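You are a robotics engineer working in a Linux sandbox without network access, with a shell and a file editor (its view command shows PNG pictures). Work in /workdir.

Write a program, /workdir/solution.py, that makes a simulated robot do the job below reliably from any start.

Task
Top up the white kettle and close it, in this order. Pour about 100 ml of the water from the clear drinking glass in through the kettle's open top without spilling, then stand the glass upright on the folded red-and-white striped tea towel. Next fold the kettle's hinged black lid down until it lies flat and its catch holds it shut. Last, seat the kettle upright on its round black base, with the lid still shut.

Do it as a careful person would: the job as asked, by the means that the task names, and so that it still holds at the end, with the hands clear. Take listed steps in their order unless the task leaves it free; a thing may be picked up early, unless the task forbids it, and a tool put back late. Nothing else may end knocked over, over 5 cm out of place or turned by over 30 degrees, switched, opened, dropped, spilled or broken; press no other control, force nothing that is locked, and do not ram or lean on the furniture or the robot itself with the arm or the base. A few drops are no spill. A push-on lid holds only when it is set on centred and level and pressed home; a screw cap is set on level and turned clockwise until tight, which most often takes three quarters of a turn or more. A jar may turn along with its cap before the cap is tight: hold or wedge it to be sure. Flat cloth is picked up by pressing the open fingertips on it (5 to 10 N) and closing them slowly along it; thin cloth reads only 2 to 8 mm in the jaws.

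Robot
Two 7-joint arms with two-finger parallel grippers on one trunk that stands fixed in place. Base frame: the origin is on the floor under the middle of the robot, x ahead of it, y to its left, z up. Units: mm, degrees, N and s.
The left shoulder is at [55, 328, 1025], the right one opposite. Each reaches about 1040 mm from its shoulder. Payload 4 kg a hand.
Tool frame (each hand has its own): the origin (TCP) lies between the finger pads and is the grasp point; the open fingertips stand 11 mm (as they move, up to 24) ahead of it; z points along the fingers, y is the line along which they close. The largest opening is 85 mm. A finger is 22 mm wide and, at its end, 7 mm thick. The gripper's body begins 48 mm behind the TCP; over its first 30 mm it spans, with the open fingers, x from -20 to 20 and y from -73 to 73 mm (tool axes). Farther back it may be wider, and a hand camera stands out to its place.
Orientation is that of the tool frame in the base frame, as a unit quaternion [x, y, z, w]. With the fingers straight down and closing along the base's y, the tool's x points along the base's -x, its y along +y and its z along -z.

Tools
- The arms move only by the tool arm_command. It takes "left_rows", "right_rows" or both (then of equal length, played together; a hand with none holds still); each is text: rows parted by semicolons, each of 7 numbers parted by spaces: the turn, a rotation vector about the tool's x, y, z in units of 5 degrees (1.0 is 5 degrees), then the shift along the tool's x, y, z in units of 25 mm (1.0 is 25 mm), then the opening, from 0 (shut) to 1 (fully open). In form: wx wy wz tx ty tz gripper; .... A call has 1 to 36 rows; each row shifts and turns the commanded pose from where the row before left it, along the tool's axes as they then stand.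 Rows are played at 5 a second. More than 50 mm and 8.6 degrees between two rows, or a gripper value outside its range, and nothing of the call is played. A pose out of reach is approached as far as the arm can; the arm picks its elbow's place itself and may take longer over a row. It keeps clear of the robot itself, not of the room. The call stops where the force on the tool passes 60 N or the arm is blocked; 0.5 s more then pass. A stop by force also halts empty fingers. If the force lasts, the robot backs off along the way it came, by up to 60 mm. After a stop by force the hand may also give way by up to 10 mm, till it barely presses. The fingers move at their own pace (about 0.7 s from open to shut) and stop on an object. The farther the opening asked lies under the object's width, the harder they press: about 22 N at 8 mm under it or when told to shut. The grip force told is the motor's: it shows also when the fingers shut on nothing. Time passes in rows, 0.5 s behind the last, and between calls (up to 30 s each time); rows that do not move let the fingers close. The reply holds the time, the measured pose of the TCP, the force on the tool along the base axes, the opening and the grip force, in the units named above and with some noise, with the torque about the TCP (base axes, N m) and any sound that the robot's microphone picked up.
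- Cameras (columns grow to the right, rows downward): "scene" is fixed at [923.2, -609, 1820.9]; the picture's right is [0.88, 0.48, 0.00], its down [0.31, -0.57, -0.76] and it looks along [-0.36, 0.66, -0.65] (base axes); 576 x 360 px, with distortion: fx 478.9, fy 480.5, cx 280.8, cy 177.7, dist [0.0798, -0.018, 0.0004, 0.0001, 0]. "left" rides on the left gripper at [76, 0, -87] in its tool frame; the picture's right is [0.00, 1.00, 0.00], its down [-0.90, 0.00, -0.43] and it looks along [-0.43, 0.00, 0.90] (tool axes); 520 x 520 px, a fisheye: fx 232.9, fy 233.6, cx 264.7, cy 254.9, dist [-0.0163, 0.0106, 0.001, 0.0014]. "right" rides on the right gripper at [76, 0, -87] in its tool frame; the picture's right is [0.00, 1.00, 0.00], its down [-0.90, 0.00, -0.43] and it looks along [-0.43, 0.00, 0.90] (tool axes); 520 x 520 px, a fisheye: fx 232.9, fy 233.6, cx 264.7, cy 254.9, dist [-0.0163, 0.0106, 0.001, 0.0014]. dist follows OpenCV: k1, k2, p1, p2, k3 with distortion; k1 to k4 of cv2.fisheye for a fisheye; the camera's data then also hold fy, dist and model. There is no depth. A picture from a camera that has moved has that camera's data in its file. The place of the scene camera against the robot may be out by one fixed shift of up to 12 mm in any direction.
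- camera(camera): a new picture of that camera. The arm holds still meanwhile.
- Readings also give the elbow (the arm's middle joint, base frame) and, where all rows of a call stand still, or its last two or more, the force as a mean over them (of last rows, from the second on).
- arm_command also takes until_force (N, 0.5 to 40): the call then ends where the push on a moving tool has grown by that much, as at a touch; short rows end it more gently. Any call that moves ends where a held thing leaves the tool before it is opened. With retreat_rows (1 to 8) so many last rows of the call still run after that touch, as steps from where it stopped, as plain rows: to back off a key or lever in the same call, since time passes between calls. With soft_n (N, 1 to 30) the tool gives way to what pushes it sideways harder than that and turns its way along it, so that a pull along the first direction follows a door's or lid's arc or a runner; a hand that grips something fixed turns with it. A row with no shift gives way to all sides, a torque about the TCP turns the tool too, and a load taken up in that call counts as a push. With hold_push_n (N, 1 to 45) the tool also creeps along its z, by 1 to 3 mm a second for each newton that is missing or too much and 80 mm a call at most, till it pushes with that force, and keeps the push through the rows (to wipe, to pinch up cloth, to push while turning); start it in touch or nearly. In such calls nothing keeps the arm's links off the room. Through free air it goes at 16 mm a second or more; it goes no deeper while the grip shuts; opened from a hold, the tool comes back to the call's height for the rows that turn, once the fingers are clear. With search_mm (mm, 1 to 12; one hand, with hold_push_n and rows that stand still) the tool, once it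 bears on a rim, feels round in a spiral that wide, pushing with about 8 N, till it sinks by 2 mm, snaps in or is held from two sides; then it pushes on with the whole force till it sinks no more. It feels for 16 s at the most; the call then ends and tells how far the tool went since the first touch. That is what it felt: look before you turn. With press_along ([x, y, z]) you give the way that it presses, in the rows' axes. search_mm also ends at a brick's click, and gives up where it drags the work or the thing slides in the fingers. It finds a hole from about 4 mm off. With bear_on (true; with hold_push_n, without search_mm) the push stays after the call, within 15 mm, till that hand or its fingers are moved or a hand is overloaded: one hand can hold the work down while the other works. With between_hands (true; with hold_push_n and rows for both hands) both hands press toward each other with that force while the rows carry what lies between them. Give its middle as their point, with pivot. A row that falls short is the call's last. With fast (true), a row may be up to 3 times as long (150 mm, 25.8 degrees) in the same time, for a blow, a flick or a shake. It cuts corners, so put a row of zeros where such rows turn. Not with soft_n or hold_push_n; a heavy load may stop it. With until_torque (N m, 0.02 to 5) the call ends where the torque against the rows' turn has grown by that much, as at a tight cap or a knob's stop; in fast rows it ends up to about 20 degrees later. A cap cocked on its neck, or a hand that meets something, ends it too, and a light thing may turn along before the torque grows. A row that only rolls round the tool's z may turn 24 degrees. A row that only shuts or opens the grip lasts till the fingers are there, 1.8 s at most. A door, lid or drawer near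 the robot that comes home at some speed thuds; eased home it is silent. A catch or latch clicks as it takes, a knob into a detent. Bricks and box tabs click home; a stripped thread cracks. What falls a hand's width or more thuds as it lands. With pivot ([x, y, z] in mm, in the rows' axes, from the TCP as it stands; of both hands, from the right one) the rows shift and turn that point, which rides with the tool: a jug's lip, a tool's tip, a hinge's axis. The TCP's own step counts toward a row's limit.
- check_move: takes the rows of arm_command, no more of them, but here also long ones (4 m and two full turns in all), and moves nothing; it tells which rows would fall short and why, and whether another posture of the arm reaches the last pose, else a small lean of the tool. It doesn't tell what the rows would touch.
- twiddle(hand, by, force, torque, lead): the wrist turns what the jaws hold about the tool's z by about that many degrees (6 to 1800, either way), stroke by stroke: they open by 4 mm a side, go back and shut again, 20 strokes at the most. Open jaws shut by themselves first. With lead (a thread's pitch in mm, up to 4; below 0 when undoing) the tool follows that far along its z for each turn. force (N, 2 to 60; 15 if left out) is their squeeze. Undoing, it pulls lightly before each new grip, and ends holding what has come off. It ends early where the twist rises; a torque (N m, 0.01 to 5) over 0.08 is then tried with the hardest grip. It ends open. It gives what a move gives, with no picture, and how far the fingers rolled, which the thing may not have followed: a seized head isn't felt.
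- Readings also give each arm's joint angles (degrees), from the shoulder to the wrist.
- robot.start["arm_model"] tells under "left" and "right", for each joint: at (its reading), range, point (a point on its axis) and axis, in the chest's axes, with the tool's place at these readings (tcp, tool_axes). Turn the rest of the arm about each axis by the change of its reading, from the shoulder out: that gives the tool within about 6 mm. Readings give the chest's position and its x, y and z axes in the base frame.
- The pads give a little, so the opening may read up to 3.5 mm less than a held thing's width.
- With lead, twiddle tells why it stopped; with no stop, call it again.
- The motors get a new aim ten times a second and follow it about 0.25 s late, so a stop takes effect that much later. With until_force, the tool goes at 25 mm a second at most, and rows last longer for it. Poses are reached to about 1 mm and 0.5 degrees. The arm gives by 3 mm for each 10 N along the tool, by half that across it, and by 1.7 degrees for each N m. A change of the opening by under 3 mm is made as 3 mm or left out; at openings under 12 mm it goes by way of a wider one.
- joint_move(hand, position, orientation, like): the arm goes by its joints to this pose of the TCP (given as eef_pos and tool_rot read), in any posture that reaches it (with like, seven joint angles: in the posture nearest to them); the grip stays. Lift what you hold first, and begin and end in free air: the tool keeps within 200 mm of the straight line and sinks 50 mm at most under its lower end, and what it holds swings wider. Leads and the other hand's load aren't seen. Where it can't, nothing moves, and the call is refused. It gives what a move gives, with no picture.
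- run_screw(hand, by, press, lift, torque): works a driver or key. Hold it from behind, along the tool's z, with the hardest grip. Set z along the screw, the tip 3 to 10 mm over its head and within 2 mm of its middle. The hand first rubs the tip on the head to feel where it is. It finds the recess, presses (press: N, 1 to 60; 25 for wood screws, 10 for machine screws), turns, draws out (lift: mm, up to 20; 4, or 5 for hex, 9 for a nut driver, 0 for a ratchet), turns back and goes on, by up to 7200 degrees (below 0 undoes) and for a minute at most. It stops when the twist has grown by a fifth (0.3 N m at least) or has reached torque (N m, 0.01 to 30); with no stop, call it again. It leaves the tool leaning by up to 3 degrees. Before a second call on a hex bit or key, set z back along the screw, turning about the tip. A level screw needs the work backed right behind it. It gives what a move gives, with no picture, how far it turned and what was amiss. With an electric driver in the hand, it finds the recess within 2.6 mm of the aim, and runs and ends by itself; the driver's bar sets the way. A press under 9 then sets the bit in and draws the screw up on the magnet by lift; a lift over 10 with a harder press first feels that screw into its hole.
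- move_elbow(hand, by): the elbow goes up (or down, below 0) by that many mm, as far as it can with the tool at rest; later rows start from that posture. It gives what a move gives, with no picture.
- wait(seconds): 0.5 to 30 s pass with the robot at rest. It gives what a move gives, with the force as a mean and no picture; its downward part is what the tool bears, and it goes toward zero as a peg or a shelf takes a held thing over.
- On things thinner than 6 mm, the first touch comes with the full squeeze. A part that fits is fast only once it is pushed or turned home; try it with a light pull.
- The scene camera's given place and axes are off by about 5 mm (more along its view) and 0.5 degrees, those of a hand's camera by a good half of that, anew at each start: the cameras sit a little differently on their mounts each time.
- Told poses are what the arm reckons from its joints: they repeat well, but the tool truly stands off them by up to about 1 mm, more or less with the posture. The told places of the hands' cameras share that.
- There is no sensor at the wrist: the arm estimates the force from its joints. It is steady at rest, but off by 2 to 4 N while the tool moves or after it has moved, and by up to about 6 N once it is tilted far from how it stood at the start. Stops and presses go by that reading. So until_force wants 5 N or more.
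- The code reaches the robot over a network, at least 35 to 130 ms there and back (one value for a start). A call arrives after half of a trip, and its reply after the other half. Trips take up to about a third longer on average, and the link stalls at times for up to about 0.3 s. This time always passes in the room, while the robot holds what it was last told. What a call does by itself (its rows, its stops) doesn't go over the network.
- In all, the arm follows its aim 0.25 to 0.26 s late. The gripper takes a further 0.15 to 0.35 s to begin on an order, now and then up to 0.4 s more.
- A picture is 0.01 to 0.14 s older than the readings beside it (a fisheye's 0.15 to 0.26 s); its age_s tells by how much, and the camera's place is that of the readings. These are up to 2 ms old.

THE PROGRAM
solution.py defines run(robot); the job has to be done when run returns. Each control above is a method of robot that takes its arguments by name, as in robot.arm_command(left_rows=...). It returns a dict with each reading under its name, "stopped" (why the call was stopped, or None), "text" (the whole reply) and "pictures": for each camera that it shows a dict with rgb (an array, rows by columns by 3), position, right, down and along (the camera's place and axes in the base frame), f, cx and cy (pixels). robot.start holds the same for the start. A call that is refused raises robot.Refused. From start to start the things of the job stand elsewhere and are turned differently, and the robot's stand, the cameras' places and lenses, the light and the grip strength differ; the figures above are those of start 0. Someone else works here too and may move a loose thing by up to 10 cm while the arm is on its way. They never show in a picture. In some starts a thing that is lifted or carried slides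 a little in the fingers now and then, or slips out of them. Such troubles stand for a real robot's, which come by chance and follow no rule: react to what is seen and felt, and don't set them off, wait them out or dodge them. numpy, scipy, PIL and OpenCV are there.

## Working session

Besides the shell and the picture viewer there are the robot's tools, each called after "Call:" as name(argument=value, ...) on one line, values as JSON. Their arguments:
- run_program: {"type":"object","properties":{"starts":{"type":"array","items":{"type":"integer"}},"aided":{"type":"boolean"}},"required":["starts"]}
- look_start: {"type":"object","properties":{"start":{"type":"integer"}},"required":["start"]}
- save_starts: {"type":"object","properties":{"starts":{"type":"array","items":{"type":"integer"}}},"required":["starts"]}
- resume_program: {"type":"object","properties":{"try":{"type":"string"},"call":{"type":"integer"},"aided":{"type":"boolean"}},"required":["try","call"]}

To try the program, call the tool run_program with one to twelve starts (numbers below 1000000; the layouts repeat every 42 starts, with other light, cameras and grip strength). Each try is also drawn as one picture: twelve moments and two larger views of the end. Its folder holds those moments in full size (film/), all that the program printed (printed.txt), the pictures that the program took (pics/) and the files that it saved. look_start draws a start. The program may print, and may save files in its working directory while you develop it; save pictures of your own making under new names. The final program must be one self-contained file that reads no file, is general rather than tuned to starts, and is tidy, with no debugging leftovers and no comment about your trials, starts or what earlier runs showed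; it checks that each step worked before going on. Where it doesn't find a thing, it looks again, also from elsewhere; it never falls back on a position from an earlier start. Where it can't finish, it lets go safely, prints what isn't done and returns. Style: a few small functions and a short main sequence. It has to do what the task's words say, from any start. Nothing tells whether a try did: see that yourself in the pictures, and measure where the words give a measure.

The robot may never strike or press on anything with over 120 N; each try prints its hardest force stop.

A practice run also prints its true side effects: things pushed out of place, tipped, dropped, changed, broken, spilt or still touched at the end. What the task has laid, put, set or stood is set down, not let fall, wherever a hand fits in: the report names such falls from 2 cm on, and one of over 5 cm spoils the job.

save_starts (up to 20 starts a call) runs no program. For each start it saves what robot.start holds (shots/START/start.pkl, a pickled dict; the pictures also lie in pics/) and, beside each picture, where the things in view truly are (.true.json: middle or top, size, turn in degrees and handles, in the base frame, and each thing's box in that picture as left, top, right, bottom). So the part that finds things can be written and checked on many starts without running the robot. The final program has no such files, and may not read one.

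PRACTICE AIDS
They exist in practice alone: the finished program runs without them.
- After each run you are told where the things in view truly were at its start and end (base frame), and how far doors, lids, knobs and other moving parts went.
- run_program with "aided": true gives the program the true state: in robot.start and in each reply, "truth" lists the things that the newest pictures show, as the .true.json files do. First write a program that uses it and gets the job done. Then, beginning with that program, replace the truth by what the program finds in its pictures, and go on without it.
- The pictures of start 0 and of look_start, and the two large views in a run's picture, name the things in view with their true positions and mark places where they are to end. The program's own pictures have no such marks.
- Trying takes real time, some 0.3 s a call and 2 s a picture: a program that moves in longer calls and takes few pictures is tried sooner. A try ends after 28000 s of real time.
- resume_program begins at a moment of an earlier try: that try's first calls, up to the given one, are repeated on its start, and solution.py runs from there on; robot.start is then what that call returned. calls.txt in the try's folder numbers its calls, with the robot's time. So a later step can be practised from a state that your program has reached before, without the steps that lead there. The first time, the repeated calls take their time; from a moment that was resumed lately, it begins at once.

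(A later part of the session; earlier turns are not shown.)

```bash
cd /workdir/dev; sed -n 420,900p ../solution.py
```

```text
            fine = cv2.resize(fit, None, fx=9, fy=9, interpolation=cv2.INTER_CUBIC)
            shift = (np.array(np.unravel_index(fine.argmax(), fine.shape)) - 148) / 9
            pairs.append([plane[row, column], plane[row, column] + (plane[1, 1] - plane[0, 0]) * [*shift, 0]])
    return np.reshape(pairs, (-1, 2, 3))


def camera_errors(pictures, plane):
    """How the hand's and the scene's camera sit off their told places: so that all views of the granite agree."""
    found = [(views, matches(*views, plane)) for views in itertools.combinations(pictures, 2)]

    def on_worktop(picture, points, errors):
        error = errors[:6] if picture.data["model"] == "fisheye" else errors[6:]
        camera = picture.told @ pose(error[:3], error[3:])
        rays = placed(camera @ np.linalg.inv(picture.told), points) - camera[:3, 3]
        return (camera[:3, 3] + rays * (WORKTOP - camera[2, 3]) / rays[:, 2:])[:, :2]

    def misfit(errors):
        gaps = [on_worktop(a, pairs[:, 0], errors) - on_worktop(b, pairs[:, 1], errors) for (a, b), pairs in found]
        return np.r_[np.vstack(gaps).ravel(), errors / np.repeat([3, 0.3, 9, 0.5], 3)]

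    rough = least_squares(misfit, np.zeros(12), loss="cauchy", f_scale=5).x
    return least_squares(misfit, rough, loss="cauchy", f_scale=0.7).x.reshape(2, 6)


def bare_worktop(pictures, plane):
    """Where on the plane two pictures agree on the granite's pattern."""
    grains = [grain(picture, plane) for picture in pictures]
    agreement = np.max([cv2.blur(a * b, (15, 15)) for a, b in itertools.combinations(grains, 2)], 0)
    return cv2.morphologyEx((agreement > 0.4).astype(np.uint8), cv2.MORPH_OPEN, np.ones((15, 15), np.uint8)) > 0


def find_walls(plane, bare, shoulder):
    """The worktop's two long edges that meet at a right angle away from the robot, as normals and distances."""
    normals = ring(1, 0, 720)
    outline = plane[bare & ~binary_erosion(bare, border_value=1)] @ normals.T
    edges = np.percentile(plane[bare][::9] @ normals.T, 98, axis=0) + np.arange(0, 60, 2)[:, None]
    votes = np.array([np.exp(-((outline - edge) / 6) ** 2).sum(0) for edge in edges])
    length, distance = votes.max(0), edges[votes.argmax(0), np.arange(len(normals))]
    length[normals @ shoulder > distance] = 0
    corner = np.argmax(length + np.roll(length, 180))
    walls = [wall for wall in (corner, corner - 180) if length[wall] > 20]
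    return normals[walls], distance[walls]


def worktop_tiles(plane, bare, normals, distances):
    """The middles of squares of 60 mm that cover the worktop near its bare granite."""
    tiles, granite = plane[::24, ::24].reshape(-1, 3), plane[bare][::5]
    within = (np.min(granite @ normals.T, 0) - 30 < tiles @ normals.T) & (tiles @ normals.T < distances + 10)
    return tiles[within.all(1) & (cKDTree(granite).query(tiles)[0] < 240)]

# ---------------------------------------------------------------- the things

GLASS_TOP, GLASS_RADIUS = 92.0, 39.0
KETTLE_TOP, MOUTH_RADIUS = 196.0, 61.0
HINGE, LID_OPEN = np.array([63.0, 0.0, 199.0]), 82.0
HANDLE = line([(66, 0, 178), (108, 0, 178), (126, 0, 158), (126, 0, 55), (108, 0, 35), (78, 0, 35)])
TOWEL_TOP, BASE_FLOOR, BASE_TOP, BASE_RADIUS = 17.0, 17.0, 23.0, 89.5
STAR = 11 * np.vstack([np.eye(3), -np.eye(3)])


def lid_frame(angle):
    """The lid's frame in the kettle's; it lies along -x from the hinge."""
    return pose(HINGE, (0, angle, 0))


def lid_shape(angle):
    lid = lathe((61, 0), (20, 12), (12, 28)) - [61, 0, 0]
    return placed(lid_frame(angle), lid[lid[:, 0] > -110])


MAST, COLUMN = line([(-30, 0, 900), (-30, 0, 1600)], 25), lathe((80, -150), (80, 60), step=30)
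SWITCH_WAY = heading(-59)
SWITCH = line([78 * SWITCH_WAY, 115 * SWITCH_WAY]) + 20 * UP
SHAPES = {"kettle": np.vstack([lathe((78, 0), (78, 20), (MOUTH_RADIUS, KETTLE_TOP)),
                               line([(-64, 0, 165), (-81, 0, KETTLE_TOP)]),
                               (np.vstack([HANDLE, SWITCH])[:, None] + STAR).reshape(-1, 3)]),
          "glass": lathe((34, 0), (GLASS_RADIUS + 1, GLASS_TOP)),
          "towel": grid(np.arange(-80, 81, 16), np.arange(-80, 81, 16), [TOWEL_TOP]).reshape(-1, 3),
          "base": lathe((BASE_RADIUS, 0), (BASE_RADIUS, BASE_TOP)),
          "bottle": lathe((31, 0), (31, 130), (18, 165), (18, 188)),
          "tin": lathe((37, 0), (37, 82))}


class World(dict):
    """The pose of each thing by its name, with the walls, the robot's resting parts and the lid's angle."""

    def __init__(self, walls, own_body, tiles=None):
        self.walls, self.own_body, self.tiles = walls, own_body, tiles
        self.lid_angle, self.found, self.done_with = LID_OPEN, {}, ()
        self.fill, self.to_keep, self.allowance = 0, None, 9.5

    def shape(self, name):
        return np.vstack([SHAPES[name], lid_shape(self.lid_angle)]) if name == "kettle" else SHAPES[name]

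    @property
    def off_centre(self):
        return np.hypot(*(self["kettle"] - self["base"])[:2, 3])

    @property
    def over_base(self):
        return self.off_centre < 100

    @property
    def misfit(self):
        """How badly the kettle sits: a tilted one is not centred by the dish, so each degree counts as a mm."""
        return self.off_centre + tilt_of(self["kettle"])

    @property
    def seated(self):
        return self.misfit < self.allowance

    def resting(self, name, place):
        """The pose of a thing that stands under the place; the kettle may stand in its base or on the rim."""
        off_centre = self.but(kettle=place).off_centre if name == "kettle" else np.inf
        return pose(np.interp(off_centre, [10, 30, 90, 165], [BASE_FLOOR, BASE_TOP, BASE_TOP, 0]) * UP) @ standing(place)

    def but(self, **poses):
        """A copy in which the named things stand elsewhere."""
        other = copy.copy(self)
        other.update(poses)
        return other


# ---------------------------------------------------------------- planning

ENOUGH, LEAST = 25.0, 5.0
SHOULDER_TORQUE = 35.3
LEANS = np.array([0, 20, -20, 40, -40, 60, -60, 80, -80])


def hand_spheres(opening):
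    half = opening / 2
    paired = np.array([(0, half + 4, 8, 10), (0, half + 5, -12, 11), (0, half + 10, -35, 15),
                       (0, 30 + 0.55 * half, -62, 21), (0, 14, -105, 36), (50, 22, -162, 28)])
    single = [(0, 0, -70, 22), (76, 0, -97, 26), (0, 0, -140, 40), (0, 0, -180, 40), (0, 0, -220, 40),
              (0, 0, -260, 42), (0, 0, -HAND, 55)]
    return np.vstack([paired, paired * [1, -1, 1, 1], single])


class Room:
    """Tells by how many mm a way keeps clear of the things, the walls and the ends of the arm's reach and strength."""

    def __init__(self, arm, world, without=(), held=None, opening=OPEN):
        self.arm, self.walls, self.spheres = arm, world.walls, hand_spheres(opening)
        name, grip = held or (None, None)
        self.kettle_in_hand, self.unhooking = grip[:3, 3] if name == "kettle" else None, None
        if held and name not in without:
            load = placed(grip, world.shape(name)[::5 if name == "glass" else 13])
            self.spheres = np.vstack([self.spheres, np.c_[load, np.zeros(len(load))]])
            self.unhooking = (Room(arm, world, (*without, name)), way_out(grip)) if name == "kettle" else None
        self.things = cKDTree(np.vstack([world.own_body] + [
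            placed(world[other], world.shape(other)) for other in world if other not in (name, *without)]))

    def clearance(self, points):
        walls = np.min(self.walls[1] - points @ self.walls[0].T, -1, initial=np.inf)
        return np.min([self.things.query(points, distance_upper_bound=110)[0], walls], 0)

    def strength(self, poses, elbows):
        """The torque that the second joint has to spare with the kettle, as a margin; low down a sag does little harm."""
        if self.kettle_in_hand is None:
            return np.inf
        foot = placed(poses, self.kettle_in_hand[None])
        arms = [(point - self.arm.shoulder)[..., :2] for point in (elbows, wrist_of(poses)[:, None], poses[:, None, :3, 3], foot)]
        moment = sum(weight * arm for weight, arm in zip((19.5, 19.4, 10.4, 15.0), arms)) / 1000
        spare = SHOULDER_TORQUE - np.sum(moment * unit(arms[0]), -1)
        return np.where(foot[..., 2] > WORKTOP + LOW, LEAST + 20 * spare, ENOUGH + 1.5 * spare)

    def margins(self, poses, leans, by_rows=False):
        """The margin at each pose for each lean. In rows the elbow drifts with the wrist, most if that is straight."""
        wrists = wrist_of(poses)[:, None]
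        span = np.linalg.norm(wrists - self.arm.shoulder, axis=-1)
        reach = np.minimum(UPPER_ARM + FOREARM - span, span - 250) + 0 * leans
        if reach.min() < -10:
            return reach
        elbows = self.arm.elbow_for(wrists, leans[..., None])
        bend = np.degrees(np.arccos(np.sum(unit(wrists - elbows) * poses[:, None, :3, 2], -1).clip(-1, 1)))
        limb = np.concatenate([np.linspace(wrists, elbows, 5)[1:], [elbows + by_rows * (wrists - wrists[0])]])
        limb = np.minimum(self.clearance(limb), limb[..., 2] - WORKTOP) - np.reshape([45, 45, 50, 65, 65], (-1, 1, 1))
        centres = placed(poses, self.spheres[:, :3])
        hand = np.minimum(self.clearance(centres), centres[..., 2] - WORKTOP + 15) - self.spheres[:, 3]
        wrist = np.minimum(2 * (115 - bend), 8 + bend if by_rows else np.inf)
        return np.min(np.broadcast_arrays(reach, wrist, limb.min(0), hand.min(1, keepdims=True),
                                          self.strength(poses, elbows)), 0)

    def scores(self, plan):
        """The plan's least margin for each lean of the elbow; a kettle in the hand has to be unhooked at its end."""
        scores = self.margins(blend(plan, 25, 12), LEANS, by_rows=True).min(0)
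        if self.unhooking and scores.max() > 0:
            room, steps = self.unhooking
            return np.minimum(scores, LEAST + room.scores(plan[-1] @ steps))
        return scores

    def best_score(self, plans):
        best = -np.inf
        for plan in plans.values():
            if best < ENOUGH:
                best = max(best, self.scores(plan).max())
        return min(best, ENOUGH)

    def detours(self, start, goal):
        """States above and around the ends and the middle of a way."""
        middle = blend([start[0], goal[0]], np.inf, np.inf, 2)[1]
        for place, lean, up in itertools.product((start[0], middle, goal[0]), {start[1], goal[1]}, (0, 80, 170, 270)):
            ahead, out = (heading(bearing(way)) for way in (place[:3, 2], place[:3, 3] - self.arm.shoulder))
            for shift in (0 * out, -110 * ahead, -200 * out, 130 * out):
                yield pose(shift + up * UP) @ place, lean
        for place, swing, up in itertools.product((start, goal), (-40, 40), (0, 170)):
            yield pose(up * UP) @ place[0], place[1] + swing

    def leg(self, start, end):
        """The close poses from one (pose, lean) state to another, with their leans and margins."""
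        poses = blend([start[0], end[0]], 25, 5, abs(end[1] - start[1]) / 5)
        leans = np.linspace(start[1], end[1], len(poses))[:, None]
        return poses, leans, self.margins(poses, leans)

    def route(self, start, joints, plan, lean):
        """The shortest and clearest legs to a plan's start, after which the joints can follow it; None if there are none."""
        arm, goal, first = self.arm, (plan[0], lean), self.arm.postures(start[0][None], start[1], joints)[0]
        least = min(LEAST, *(self.leg(end, end)[2].min() - 3 for end in (start, goal)))
        states = [start, goal] + [via for via in self.detours(start, goal) if self.leg(via, via)[2].min() > LEAST]
        places = np.array([np.r_[place[:3, 3], wrist_of(place), 3 * lean] for place, lean in states])
        lengths = np.linalg.norm(places[:, None] - places, axis=2) + 60 * (1 - np.eye(len(states)))
        queue, reached, best = [], {}, (np.inf, None)

        def branch(here, cost, joints, legs):
            for there in set(range(1, len(states))) - {here}:
                estimate = cost + lengths[here, there] + lengths[there, 1]
                heapq.heappush(queue, (estimate, len(queue), id(legs), cost, here, there, joints, legs))

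        branch(0, 0, joints, [])
        for _ in range(600):
            if not queue or queue[0][0] > 0.8 * best[0]:
                break
            *_, cost, here, there, joints, legs = heapq.heappop(queue)
            poses, leans, margins = self.leg(states[here], states[there])
            postures = arm.postures(poses, leans, joints)
            cost += lengths[here, there] * (1 + np.mean(np.maximum(2 * ENOUGH - margins, 0) ** 2) / 400)
            node = (there, *np.sign(postures[-1, [1, 5]]))
            if margins.min() > least and arm.allows(postures, first) and cost < reached.get(node, np.inf):
                reached[node], legs = cost, legs + [(poses[1:], postures[1:])]
                branch(there, cost, postures[-1], legs)
                if there == 1 and cost < best[0] and self.suits(plan, lean, postures[-1]):
                    best = cost, legs
        return best[1]

    def suits(self, plan, lean, joints):
        """Whether the joints can follow the plan. An open, level hand needs its wrist bent upward, to turn its load later."""
        picking = self.arm.opening == OPEN and plan[0][2, 2] > -0.52 and len(plan) > 1
        postures = self.arm.postures(blend(plan, 25, 5), lean, joints)
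        return not (picking and joints[5] > 0) and self.arm.allows(postures, self.arm.joints)


def ranked(room, plans, start):
    """The keys and leans of the plans that are clear and suit the joints; the clearest and nearest come first."""
    choices, tried = [], []
    for key, plan in plans.items():
        mm, degrees = apart(start, plan[0])
        for lean, score in zip(LEANS, room.scores(plan)):
            if score > LEAST:
                effort = mm / 150 + degrees / 30 + abs(lean) / 40
                choices.append((min(score, ENOUGH) * (1 - effort / 40) + min(score, 1.5 * ENOUGH) / 10, key, lean))
    for _, key, lean in sorted(choices, key=lambda choice: -choice[0]):
        joints = room.arm.postures(plans[key][0][None], lean, np.zeros(7))[0]
        flipped = joints - [0, 0, 0, 0, np.copysign(180, joints[4]), 2 * joints[5], np.copysign(180, joints[6])]
        if tried.count(key) < 2 and (room.suits(plans[key], lean, joints) or room.suits(plans[key], lean, flipped)):
            tried.append(key)
            yield key, lean


YAWS = range(-180, 180, 10)
CAMERA = np.array([76.0, 0.0, -87.0])
PINCH_OPENING, HOOK_OPENING = 38.0, 60.0
GLASS_GRIPS = {15: (55, 6), 30: (32, 5)}


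def glass_grip(pitch):
    """The glass's pose in the tool; a steeper hand takes it nearer to its rim."""
    under_rim, short = GLASS_GRIPS[pitch]
    return np.linalg.inv(tool((-short, 0, GLASS_TOP - under_rim), 0, pitch))


def kettle_grip(side):
    """The kettle's pose in the tool: one finger hooks under the handle's bend, the other backs its bar."""
    return np.linalg.inv(tool((125.5, 14 * side, 121), 90 * side, 10, 50 * side))


def hanging_grip(side):
    """The kettle's pose in the tool once its weight has drawn it along the finger."""
    return kettle_grip(side) @ pose((-5, 9 * side, 4), (side, 3, 2 * side))


def way_out(grip):
    """The tool's poses, from one that holds the kettle by that grip, on its way down and back out of the handle."""
    side = min((1, -1), key=lambda side: apart(kettle_grip(side), grip)[1])
    low = grip @ pose(-14 * UP) @ np.linalg.inv(kettle_grip(side))
    return np.array([low, low @ pose(-70 * UP)])


def nose_up(place):
    """The tool's pose for carrying: tipped up a little, the hooked kettle swings toward the hand and not off its tips."""
    return turned(place, 4 * unit(np.cross(place[:3, 2], UP)), place[:3, 3])


def view_plans(world, point, load=None):
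    """Poses that look at the point past the kettle; a glass in the hand stays upright, and the view goes over its water."""
    if load:
        views = [pose(point + 60 * UP - 330 * heading(yaw), yaw * UP) @ np.linalg.inv(load[1]) for yaw in YAWS]
    else:
        views = [tool(point + rise * UP - back * heading(yaw), yaw, pitch)
                 for yaw in YAWS for pitch, back, rise in ((30, 230, 160), (35, 150, 130), (60, 60, 170))]
    spheres = blockers(world, "glass")
    spheres = spheres * (np.linalg.norm((spheres[:, :3] - point)[:, :2], axis=1).min(initial=np.inf) > 40)
    return {key: [view] for key, view in enumerate(views) if not hidden(placed(view, CAMERA[None]), point, spheres)}


def take_plans(world, grip):
    plans = {}
    for yaw in YAWS:
        grasp = pose(world["glass"][:3, 3], yaw * UP) @ np.linalg.inv(grip)
        plans[yaw] = [pose(-80 * heading(yaw) + 10 * UP) @ grasp, grasp, pose(50 * UP) @ grasp]
    return plans


def pouring(world, grip, yaw, side, tilt):
    """The tool's pose with the glass tilted sideways and its lip just past the mouth's middle."""
    toward = heading(yaw + 90 * side)
    height = KETTLE_TOP + np.interp(tilt, [0, 35, 60], [125, 98, 72])
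    lip = world["kettle"][:3, 3] + 10 * toward + height * UP
    upright = pose(lip - GLASS_RADIUS * toward - GLASS_TOP * UP, yaw * UP)
    return turned(upright, tilt * np.cross(UP, toward), lip) @ np.linalg.inv(grip)


def pour_plans(world, grip):
    plans = {}
    for yaw, side in itertools.product(YAWS, (1, -1)):
        tilts = [pouring(world, grip, yaw, side, tilt) for tilt in (0, 25, 50, 77)]
        plans[yaw, side] = [pose(-110 * heading(yaw) + 10 * UP) @ tilts[0], *tilts]
    return plans


def stand_plans(world, grip):
    plans = {}
    for yaw in YAWS:
        down = pose(world["towel"][:3, 3] + TOWEL_TOP * UP, yaw * UP) @ np.linalg.inv(grip)
        back = -heading(yaw)
        plans[yaw] = [pose(80 * back + 90 * UP) @ down, pose(20 * UP) @ down, down, pose(75 * back + 20 * UP) @ down]
    return plans


def pinch_plans(world, goal):
    """Pinch the kettle's handle or rim, where the hand clears the lid, and slide the kettle to the goal."""
    kettle, hand, lid = world["kettle"], hand_spheres(PINCH_OPENING), cKDTree(lid_shape(world.lid_angle))
    pinches = [tool((120, 0, 165), 180, pitch) for pitch in (20, 40)]
    pinches += [tool((105, 0, 176), yaw, pitch) for yaw, pitch in ((180, 70), (0, 70), (0, 50))]
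    for spot, side, pitch in itertools.product((-135, -115, -95, -75, 75, 95, 115, 135), (90, -90), (45, 60, 80)):
        pinches.append(tool(54 * heading(spot) + 5 * heading(spot + side) + (KETTLE_TOP - 12) * UP, spot + side, pitch))
    ways = [(pose(60 * UP) @ pinch, pinch) for pinch in pinches]
    if apart(kettle, goal)[0] < 20:
        bars = [tool((126, 0, 100), yaw, pitch) for pitch in (10, 30) for yaw in range(80, 281, 25)]
        ways += [(bar @ pose(-60 * UP), bar @ pose(5 * UP)) for bar in bars]
    plans = {}
    for key, (ready, pinch) in enumerate(ways):
        if np.min(lid.query(placed(blend([ready, pinch], 10, 90), hand[:, :3]))[0] - hand[:, 3]) > 8:
            plans[key] = [kettle @ ready, *blend([kettle, goal], 25, 10) @ pinch, goal @ ready]
    return plans


def lid_plans(world):
    """From the side, the shut fingertips follow the back of the lid down, beside its knob."""
    plans = {}
    for side, yaw, pitch in itertools.product((1, -1), (70, 90, 110, 135, 160), (25, 35, 50)):
        def pushing(angle, gap):
            tip = lid_frame(angle) @ [-86, -28 * side, gap, 1]
            return world["kettle"] @ tool(tip[:3], yaw * side, pitch) @ pose(-18 * UP)

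        ready = pushing(LID_OPEN, 42)
        arc = [pushing(angle, 18) for angle in np.linspace(LID_OPEN, 12, 7)]
        plans[side, yaw, pitch] = [ready @ pose(-90 * UP), ready, *arc, pushing(0, 18), pushing(0, 78)]
    return plans


def draw_plans(world, pull):
    """The shut fingertips press on the base's dish and draw it along."""
    plans = {}
    for yaw, pitch in itertools.product(YAWS, (35, 50)):
        press = tool(world["base"][:3, 3] + pull + BASE_FLOOR * UP, yaw, pitch) @ pose((11, 0, -21))
        plans[yaw, pitch] = [pose(shift) @ press for shift in (60 * UP, -7 * UP, pull - 7 * UP, pull + 60 * UP)]
    return plans


def hook_plan(world, side):
    """A kettle that is not over its base yet is lifted; if its switch points ahead, it first backs out from under the cord."""
    hooked = world["kettle"] @ np.linalg.inv(kettle_grip(side))
    back = -50 * (side < 0) * world["kettle"][:3, :3] @ SWITCH_WAY
    lift = [nose_up(pose(back + rise * UP) @ hooked) for rise in (25, 95)]
    return [*hooked @ way_out(kettle_grip(side))[::-1], hooked] + ([] if world.over_base else lift)


def seating(world, grip, yaw):
    """The pose of the tool, pointing along yaw, with the kettle in the base's dish."""
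    hand = np.linalg.inv(grip)
    return pose(world["base"][:3, 3] + BASE_FLOOR * UP, (yaw - bearing(hand[:3, 2])) * UP) @ hand


def seat_plans(arm, world, grip, short):
    """Come down short of a base that is too far off for the arm's strength, and go on just over its rim."""
    inward = short * heading(bearing(arm.shoulder - world["base"][:3, 3]))
    shifts = [pose(shift) for shift in (inward + 85 * UP, inward + 14 * UP, 14 * UP, 0 * UP)]
    ways = {yaw: shifts @ seating(world, grip, yaw) for yaw in range(-180, 180, 5)}
    return {yaw: [nose_up(way[0]), *way[1:]] for yaw, way in ways.items()}


def from_afar(plans):
    """The plans that lead somewhere, begun 100 mm farther back."""
    return {key: [pose(100 * unit((plan[0] - plan[1])[:3, 3])) @ plan[0], *plan] for key, plan in plans.items() if plan[1:]}


def seat_score(arm, world, grip):
    """How well the kettle can be seated with that grip, and how far short of the base it then comes down."""
    room = Room(arm, world, ("base",), ("kettle", grip), HOOK_OPENING)
    scores = {short: room.best_score(seat_plans(arm, world, grip, short)) for short in (0, 15, 30, 45, 60)}
    return max((min(score, 20) - short / 2 - 50 * (score < 3 * LEAST), short) for short, score in scores.items())


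def hook_score(arm, world, side):
    return Room(arm, world, ("kettle",), ("kettle", kettle_grip(side))).best_score({side: hook_plan(world, side)})


def lid_score(arm, world):
    return Room(arm, world, ("kettle",), opening=0).best_score(lid_plans(world)) if world.lid_angle else ENOUGH


def pour_score(arm, world, pitch):
    grip = glass_grip(pitch)
    return Room(arm, world, (), ("glass", grip), 76).best_score(pour_plans(world, grip))


def glass_score(arm, world, pitch):
    """How well the glass can be taken and stood with the hand at that pitch."""
    room, grip = Room(arm, world, ("glass", "towel")), glass_grip(pitch)
    return min(room.best_score(take_plans(world, grip)), room.best_score(stand_plans(world, grip)))


def can_slide(arm, world, stages):
    """Whether the kettle keeps clear of the other things on its way, and can be pinched for each stroke."""
    room = Room(arm, world, ("kettle",), opening=PINCH_OPENING)
    clear = room.clearance(placed(blend(stages, 15, 8), SHAPES["kettle"])).min(1)
    return clear.min() > min(clear[0] - 2, 10) and all(
        room.best_score(pinch_plans(world.but(kettle=start), end)) > 2 * LEAST for start, end in zip(stages, stages[1:]))


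def next_stroke(arm, world, score):
    """The first stroke toward the place where the kettle scores best, for the least turning and drawing nearer."""
    kettle = world["kettle"]
    best, stroke, inward = score(world), None, (arm.shoulder - kettle[:3, 3]) * [1, 1, 0]
    pulls = [pull for pull in (0, 60, 120, 180) if not pull or np.linalg.norm(inward) - pull > 600]
    for cost, turn, pull in sorted((4 + abs(turn) / 25 + pull / 30, turn, pull)
                                   for turn in range(-165, 166, 15) for pull in pulls if turn or pull):
        drawn, spun = pose(pull * unit(inward)) @ kettle, kettle @ pose(turn=turn * UP)
        goal = drawn @ pose(turn=turn * UP)
        if ENOUGH - cost > best and (value := score(world.but(kettle=goal)) - cost) > best:
            ways = ([kettle, drawn, goal], [kettle, spun, goal]) if turn and pull else ([kettle, goal],)
            for degrees, way in itertools.product((61, 31), ways):
                if can_slide(arm, world, stages := blend(way, 75, degrees)):
                    best, stroke = value, np.linalg.inv(kettle) @ stages[1]
                    break
    return stroke

# ---------------------------------------------------------------- finding the things
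# An edge is three rows: a point, the way from it to the brighter side, and the surface's normal. It shows
# where the view grazes that surface; a border between colours has a zero normal and shows from all sides.

def round_edges(profile, bright=1, step=6):
    """The outline of a round surface; the profile gives radius, height and the normal's rise."""
    return np.vstack([np.stack([ring(r, z, 48), -bright * normals, normals], 1) for r, z, rise in line(profile, step)
                      for normals in [ring(*heading(rise)[:2], 48)]])


def border(points, toward_bright):
    return np.stack(np.broadcast_arrays(points, toward_bright, 0.0), 1)
```

```bash
cd /workdir/dev; sed -n 900,1260p ../solution.py
```

```text
def bar_edges(curve, radius):
    """The outline of a dark bar that bends in the xz plane."""
    across = np.cross(unit(np.gradient(curve, axis=0)), [0, 1, 0])
    normals = np.vstack([x * across + [0, y, 0] for x, y, _ in ring(1, 0, 48)])
    return np.stack([np.tile(curve, (48, 1)) + radius * normals, normals, normals], 1)


def moved(transform, edges):
    return edges @ transform[:3, :3].T + np.outer([1, 0, 0], transform[:3, 3])


# For each thing: its traits in a picture, how much they vary, and the outline of what has these traits.
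LOOKS = {"kettle": ((0.45, -0.09, 0.05, 0.05), (0.5, 0.06, 0.05, 0.3),
                    [(75, 13.5, -70), (78.5, 20, 0), (77.5, 45, 3), (74, 80, 6), (62, 188, 6)]),
         "towel": ((0, 0.5, 0.03, 0), (9, 0.25, 0.1, 9), [(88, 14, -80), (88, 16, 80)]),
         "base": ((-0.5, -0.07, 0.07, 0.1), (0.18, 0.04, 0.03, 0.2), [(88, 0, -80), (89.5, 2, 0), (89, 21, 0), (87, 23, 80)]),
         "bottle": ((0.55, -0.33, 0.13, 0), (0.4, 0.1, 0.06, 9), [(30, 0, -80), (31, 3, 0), (31, 135, 0), (18, 165, 80)]),
         "tin": ((-0.1, -0.22, -0.12, 0), (0.4, 0.08, 0.07, 9), [(36, 0, -80), (37, 3, 0), (37, 72, 0)]),
         "glass": ((0.07, -0.08, 0.04, 0.45), (0.14, 0.03, 0.025, 0.2), [(32, 3, -80), (34, 6, 0), (37, 58, 0), (36, 60, 80)])}
ROUND = ("glass", "base")
BY_CHANCE = 0.08
LEAST_CONTRAST = {"kettle": 0.17, "towel": 0.45, "base": 0.12, "glass": 0.07}


def kettle_edges(lid_angle):
    lid = round_edges([(57.5, -3, -90), (58.5, -1, 0), (57.5, 1, 55), (35, 7, 75), (15, 10, 85)], -1)
    handle = line([(70, 0, 180), (100, 0, 180), (117, 0, 173), (124, 0, 156), (128.5, 0, 71), (120, 0, 51),
                   (100, 0, 42), (85, 0, 42)], 5)
    out = ring(1, 0, 72)
    mouth = out * np.interp(out[:, :1], [-1, -0.97, -0.87], [71, 63, 55.5]) + KETTLE_TOP * UP
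    gauge = line([(77.5, 0, 40), (74, 0, 80), (67, 0, 143)], 4)
    return np.vstack([round_edges(LOOKS["kettle"][2], step=4), border(mouth, out), bar_edges(handle, 10.3),
                      moved(lid_frame(lid_angle) @ pose((-61.5, 0, 0)), lid[lid[:, 0, 0] > -44]),
                      *(moved(pose(turn=(9.6 * side - 102) * UP), border(gauge, (0, side, 0))) for side in (1, -1))])


def colour_edges(name):
    """The edges of what has the thing's colour; the tin has it only on its label."""
    outline = round_edges(LOOKS[name][2])
    return np.vstack([outline, border(ring(37, 75, 48), -UP)]) if name == "tin" else outline


def exact_edges(name, lid_angle):
    """The edges by which a thing is placed exactly, each kind under the name of the image that shows it."""
    if name == "kettle":
        return {"light": kettle_edges(lid_angle)}
    if name == "towel":
        hem = line([(79, -72, 6), (79, 72, 6)], 9)
        return {"red_or_white": np.vstack([moved(pose(turn=yaw * UP), border(hem, (-depth, 0, 0)))
                                           for yaw in (0, 90, 180, 270) for depth in (2, 4, 6)])}
    outline = LOOKS[name][2]
    if name == "glass":
        dark = round_edges([(38.4 + 1.4 * x, GLASS_TOP + 1.4 * y, bearing((x, y)) % 360) for x, y, _ in ring(1, 0, 12)], -1)
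    else:
        dark = np.vstack([round_edges(outline, -1), border(ring(87, BASE_TOP, 48), ring(1, 0, 48))])
    return {"light": dark, "coolness": round_edges(outline, 2.2)}


def blockers(world, fitted):
    """Spheres inside the kettle and the glass, which hide what lies behind them."""
    lid = placed(lid_frame(world.lid_angle), np.vstack([ring(38, 4, 9), ring(12, 4, 3)]) - [60, 0, 0])
    foot = np.insert(ring(70, 8, 30 * (fitted == "base")), 3, 12, axis=1)
    inside = {"kettle": np.vstack([[(0, 0, 45, 72), (0, 0, 75, 71), (0, 0, 105, 68), (0, 0, 136, 60)], foot,
                                   np.insert(HANDLE[::2], 3, 8, axis=1), np.insert(lid, 3, 12, axis=1)]),
              "glass": np.array([(0, 0, 20, 33), (0, 0, 45, 35)]) * (fitted != "glass")}
    return np.vstack([NO_SPHERES] + [carried(world[name], inside[name]) for name in inside if name in world])


def likeness(picture, name):
    """How much each place of the picture looks like the thing, from 0 to 1."""
    traits, spread, _ = LOOKS[name]
    return cv2.blur(np.exp(-np.sum(((picture.traits - traits) / spread) ** 2, 2) / 2), (5, 5)) / 2


def small_moves(axes, sizes, about=np.zeros(3)):
    """All moves with these sizes in mm along the axes 0 to 2, and at 100 mm from the axes 3 to 5 about those."""
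    moves = np.array(list(itertools.product(sizes, repeat=len(axes)))) @ np.eye(6)[list(axes)]
    return np.array([pose(about + move[:3], 0.57 * move[3:]) for move in moves]) @ pose(-about)


class Fit:
    """Tells how well poses of a thing lay its edges on those in the pictures; a rough fit goes by its colour."""

    def __init__(self, pictures, world, name, rough=False):
        self.name, self.world = name, world
        if rough:
            self.layers = [(colour_edges(name), picture, likeness(picture, name)) for picture in pictures]
        else:
            self.layers = [(edges, picture, getattr(picture, kind))
                           for kind, edges in exact_edges(name, world.lid_angle).items() for picture in pictures]

    def in_view(self, place):
        """The layers, each with only those edges that show of a thing at the place. Of the kettle's in line, one counts."""
        spheres = blockers(self.world.but(**{self.name: place}), self.name)
        for edges, picture, image in self.layers:
            points, _, normals = moved(place, edges).swapaxes(0, 1)
            rays = unit(points - picture.eye)
            shown = np.flatnonzero(np.abs(np.sum(rays * normals, 1)) < 0.065)
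            if self.name == "kettle":
                cells = np.round(rays[shown] * np.linalg.norm(place[:3, 3] - picture.eye) / 2) @ [1e8, 1e4, 1]
                shown = shown[np.unique(cells, return_index=True)[1]]
            shown = shown[picture.sees(points[shown], spheres)]
            if len(shown):
                yield edges[shown], picture, image

    def scores(self, start, moves, blur):
        """The contrast along the edges in view, for each of the small moves in the thing's own frame."""
        total = np.zeros(len(moves))
        for edges, picture, image in self.in_view(start):
            pixel = np.linalg.norm(placed(start, edges[:, 0]) - picture.eye, axis=1, keepdims=True) / picture.data["f"]
            across = np.hypot(blur, pixel) * edges[:, 1]
            bright, dark = (picture.sample(image, placed(start @ moves, edges[:, 0] + side * across)) for side in (1, -1))
            total += np.sum(np.tanh(2 * (bright - dark)) - BY_CHANCE, 1)
        return total

    def due(self, place):
        """The least score that a thing at the place would have."""
        return LEAST_CONTRAST[self.name] * sum(len(edges) for edges, _, _ in self.in_view(place))

    def best(self, start, moves, blur, anchor=None):
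        """The best score and pose of the moves; each mm from the anchor costs a point, or less for the faint base."""
        scores, places = self.scores(start, moves, blur), start @ moves
        if anchor is not None:
            scores -= np.linalg.norm((places - anchor) * [70, 70, 70, 1], axis=(1, 2)) * (0.4 if self.name == "base" else 1)
        return scores.max(), places[scores.argmax()]

    def refine(self, start):
        """Climb to the best pose near the start; gives its score too. Only a kettle in the air or on its base may tilt."""
        if self.name == "base":
            start = self.best(start, small_moves((0, 1), np.arange(-24, 25, 2)), 1.5, start)[1]
        free = self.name == "kettle" and start[2, 3] > WORKTOP + 3
        place, axes = start, range(6) if free else (0, 1) if self.name in ROUND else (0, 1, 5)
        for step in (4, 2, 1, 0.5):
            moves = small_moves(axes, [0, step, -step], free * np.array([50, 0, 130]))
            for _ in range(5):
                (score, place), last = self.best(place, moves, max(0.7 * step, 1), start), place
                if np.allclose(place, last):
                    break
        return score, place

    def settle(self, start):
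        """The best score and pose of a standing thing within some 20 mm of the start, turned any way."""
        step = 1.5 if self.name == "glass" else 4
        place = self.best(start, small_moves((0, 1), np.arange(-21, 22, step)), 0.7 * step)[1]
        if self.name in ROUND:
            return self.refine(place)
        moves = small_moves((0, 1), (0, 4, -4))
        turns = best_first(self.best(place @ pose(turn=yaw * UP), moves, 3) for yaw in np.arange(0, 360, 3.75))
        return best_first(self.refine(place) for _, place in turns[:3])[0]


def best_first(found):
    return sorted(found, key=lambda scored: -scored[0])


def candidates(pictures, world, name, tiles, count):
    """The places on the tiles, squares of 60 mm, where the outline of the thing's colour shows best."""
    fit, moves = Fit(pictures, world, name, rough=True), small_moves((0, 1), np.arange(-25, 26, 10))
    blur, found = 0.27 * LOOKS[name][2][1][0], []
    for score, place in best_first(fit.best(pose(tile), moves, blur) for tile in tiles):
        if len(found) < count and all(apart(place, other)[0] > 3 * blur for _, other in found):
            found.append((score, place))
    return found


# ---------------------------------------------------------------- keeping track

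SEEN = {"kettle": 90, "towel": 60, "base": 18, "bottle": 45, "tin": 30, "glass": 30}
BYSTANDERS = ("bottle", "tin")
NEARBY = grid(*[np.arange(-120, 121, 60)] * 2, [0]).reshape(-1, 3)


def search(pictures, world, name, tiles, *guesses):
    """The scores and poses, best first, of a standing thing on the tiles or near the guesses; a bystander's are rough."""
    found = candidates(pictures, world, name, tiles, 8 if name == "glass" else 3)
    if name in BYSTANDERS:
        return found
    return best_first(map(Fit(pictures, world, name).settle, [*guesses, *(place for _, place in found)]))


def is_free(world, place):
    """Whether no bystander, which might be taken for another thing, stands there."""
    return all(apart(place, world[name])[0] > 45 for name in BYSTANDERS if name in world)


def discover(pictures, world):
    """Place the things by these pictures, a bystander even if little of it shows. Tells whether all were plain."""
    plain = True
    for name, least in SEEN.items():
        score, place = search(pictures, world, name, world.tiles)[0]
        plain &= score > least
        if score > (2 if name in BYSTANDERS else least):
            world[name] = place
    return plain


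def follow_up(pictures, world, name):
    """The pose of a thing at its known place or, if it fits clearly better there, nearby; None if it does not show.

    The kettle's round body fits at any turn, so even a fair score leaves its pose in doubt.
    """
    fit = Fit(pictures, world, name)
    score, place = fit.refine(world[name])
    due = fit.due(place) * (1 if name == "kettle" else 0.6)
    found = [(score, place if score > max(SEEN[name] / 2, due) else None)]
    if score < (2.5 * due if name == "kettle" else due - SEEN[name] / 6):
        guesses = [pose(shift) @ place for shift in 0.7 * NEARBY] if name in ROUND else [place]
        tiles = [world.resting(name, pose(shift) @ place)[:3, 3] for shift in NEARBY]
        for score, other in search(pictures, world, name, tiles, *guesses):
            mm, degrees = apart(place, other)
            if score > max(SEEN[name], fit.due(other)) and is_free(world, other):
                found.append((score - SEEN[name] * (30 + mm + degrees / 2 * (name == "kettle")) / 120, other))
    return best_first(found)[0][1]


def displacement(name, before, after):
    """How far a thing has moved; the turn only counts for the kettle, at its handle."""
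    mm, degrees = apart(before, after)
    return max(mm, 2 * degrees * (name == "kettle"))


def spot_bystander(pictures, world, name):
    """Place a bystander anew if it shows clearly better than at its known place."""
    known = [world[name][:3, 3]] if name in world else []
    score, place = search(pictures, world, name, known + NEARBY if known else world.tiles)[0]
    if score > SEEN[name] and (not known or score > 1.4 * search(pictures, world, name, known)[0][0]):
        world[name] = place


def read_lid(pictures, world):
    """The lid's angle, open or shut. It takes clear signs to change the last one, and the dark mouth can pass for a lid."""
    def score(angle):
        trial = world.but()
        trial.lid_angle = angle
        bonus = 23 * (angle == world.lid_angle) + 15 * (angle == LID_OPEN)
        return Fit(pictures, trial, "kettle").best(world["kettle"], np.eye(4)[None], 2)[0] + bonus

    return max((0, LID_OPEN), key=score)


def fit_rim(picture, glass):
    """The pose of the held glass, which may have slid along its axis, from the dark line of its rim."""
    lines = np.tanh(3 * cv2.morphologyEx(picture.light, cv2.MORPH_BLACKHAT, np.ones((11, 11))))
    lines, rim = cv2.GaussianBlur(lines, (0, 0), 1), ring(38.3, GLASS_TOP, 120)
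    slides = np.array([pose(shift) for shift in itertools.product(range(-7, 8), range(-3, 4), range(-45, 26))])
    for moves in (slides, *[small_moves((0, 1, 2, 4), np.arange(-1, 1.1, 0.5), GLASS_TOP * UP)] * 3):
        places = glass @ moves
        glass = places[picture.sample(lines, placed(places, rim)).sum(1).argmax()]
    return glass


def fit_hooked(fit, kettle):
    """The pose of the hooked kettle, which may have swung about its handle."""
    def swung(yaw):
        return kettle @ turned(np.eye(4), (-3 * np.sign(yaw), 0, yaw), np.array([118, 0, 168]))

    shifts = small_moves((0, 1, 2), np.arange(-24, 25, 8))
    far = best_first(fit.best(swung(yaw), shifts, 5) for yaw in (20, -20, 35, -35))[0][1]
    return best_first(fit.refine(guess) for guess in (kettle, swung(7), swung(-7), far))[0][1]


BOWL = np.array([(31.5, 8.0), (37.2, GLASS_TOP)])
CAPACITY = 333.0
VOLUMES = np.arange(5.0, 300.0)
LIP_HEAD = 3.5


def volume_under(glass, levels):
    """The ml that the glass holds up to each level."""
    radii, heights = np.linspace(*BOWL, 85).T
    dry = glass[2, 3] + heights * glass[2, 2] - np.reshape(levels, (-1, 1))
    dry = np.clip(dry / np.hypot(radii * np.hypot(*glass[2, :2]), 0.6), -1, 1)
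    return CAPACITY * np.average(np.arccos(dry) - dry * np.sqrt(1 - dry ** 2), 1, radii ** 2) / np.pi


def tilt_to_keep(volume):
    """The tilt at which that much stays in the glass; the flow ends with the water a little over the lip."""
    tilts = np.arange(90, 20, -2)
    kept = [volume_under(pose(turn=(0, tilt, 0)) @ pose(-BOWL[1, 0] * heading(0) - GLASS_TOP * UP), LIP_HEAD)[0]
            for tilt in tilts]
    return np.interp(volume, kept, tilts)


def fill_scores(picture, glass):
    """For each volume, how well the far edge of its surface shows; the water is darker and cooler than the air."""
    low, high = (placed(glass, ring(radius, height, 96)) for radius, height in BOWL)
    levels = np.arange(low[:, 2].min(), high[:, 2].min(), 0.25)
    part = (levels[:, None] - low[:, 2]) / (high - low)[:, 2]
    shore, up = low + part[..., None] * (high - low), 1.3 * unit(high - low)
    far = np.sum(unit(shore - picture.eye) * unit(high - high.mean(0)), -1) > 0.25
    contrast = sum(np.tanh(3 * (picture.sample(image, shore + up) - picture.sample(image, shore - up)))
                   for image in (picture.light, -picture.coolness))
    return np.interp(VOLUMES, volume_under(glass, levels), np.sum(contrast * (far & (0 < part) & (part < 0.93)), 1))


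def track_load(arm, world, pictures):
    """Correct the held thing's place in the hand; a look at the glass also tells of its fill."""
    arm.check()
    name, grip = arm.load
    if name == "glass":
        world[name] = fit_rim(pictures[0], arm.pose @ arm.first_grip)
        world.fill = world.fill + fill_scores(pictures[0], world[name])
    else:
        world[name] = fit_hooked(Fit(pictures, world, name), arm.pose @ grip)
    arm.load = name, np.linalg.inv(arm.pose) @ world[name]


def observe(arm, world, target=None):
    """Look, and correct the places of the load, the target and whatever has been moved. Tells if the target showed."""
    pictures, shown = arm.look(), False
    if arm.load:
        track_load(arm, world, pictures)
    for name in LEAST_CONTRAST:
        if name == target or name not in (arm.holding, *world.done_with):
            place = follow_up(pictures, world, name)
            if place is not None and (name == target or displacement(name, world[name], place) > 20):
                world[name] = place
                shown |= name == target
    for name in BYSTANDERS:
        spot_bystander(pictures, world, name)
    if shown and target == "kettle":
        world.lid_angle = read_lid(pictures, world)
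    return shown


# ---------------------------------------------------------------- the steps

PORTION = 100.0


def overlook(arm, middle):
    """Raise the arm over the worktop; gives three pictures from its hand and one of the scene."""
    raised, views, pictures = arm.pose, overview(arm, middle), []
    raised[:3, 3] = arm.shoulder + 300 * heading(bearing(raised[:3, 3] - arm.shoulder)) + 255 * UP
    arm.go([raised])
    arm.unwind(arm.postures(views[0][None], 0, np.zeros(7))[0])
    for view in views:
        arm.go([view])
        pictures.append(arm.look())
    return [hand for hand, _ in pictures] + [pictures[-1][1]]


def calibrate(arm, pictures, plane):
    """Learn from the granite how the cameras sit and show colours; gives the corrected pictures and the bare granite."""
    errors = camera_errors(pictures[:4], plane)
    kinds = [0, 0, 0, 1, 1]
    pictures = [Picture(picture.data, picture.body, errors[kind]) for picture, kind in zip(pictures, kinds)]
    bare = bare_worktop(pictures[:3], plane)
    spots = plane[bare][None, ::7]
    colours = [picture.sample(cv2.blur(picture.colour, (7, 7)), spots)[picture.sees(spots, NO_SPHERES)] for picture in pictures]
    learnt = [(errors[0], np.median(np.vstack(colours[:3]), 0)), (errors[1], np.median(colours[3], 0))]
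    arm.cameras = dict(zip(arm.cameras, learnt))
    return [Picture(picture.data, picture.body, *learnt[kind]) for picture, kind in zip(pictures, kinds)], bare


def find_all(arm, world, pictures, middle):
    """Find the things; while some are hidden, look behind the kettle and around the worktop, above an unseen kettle."""
    if discover(pictures, world):
        return
```

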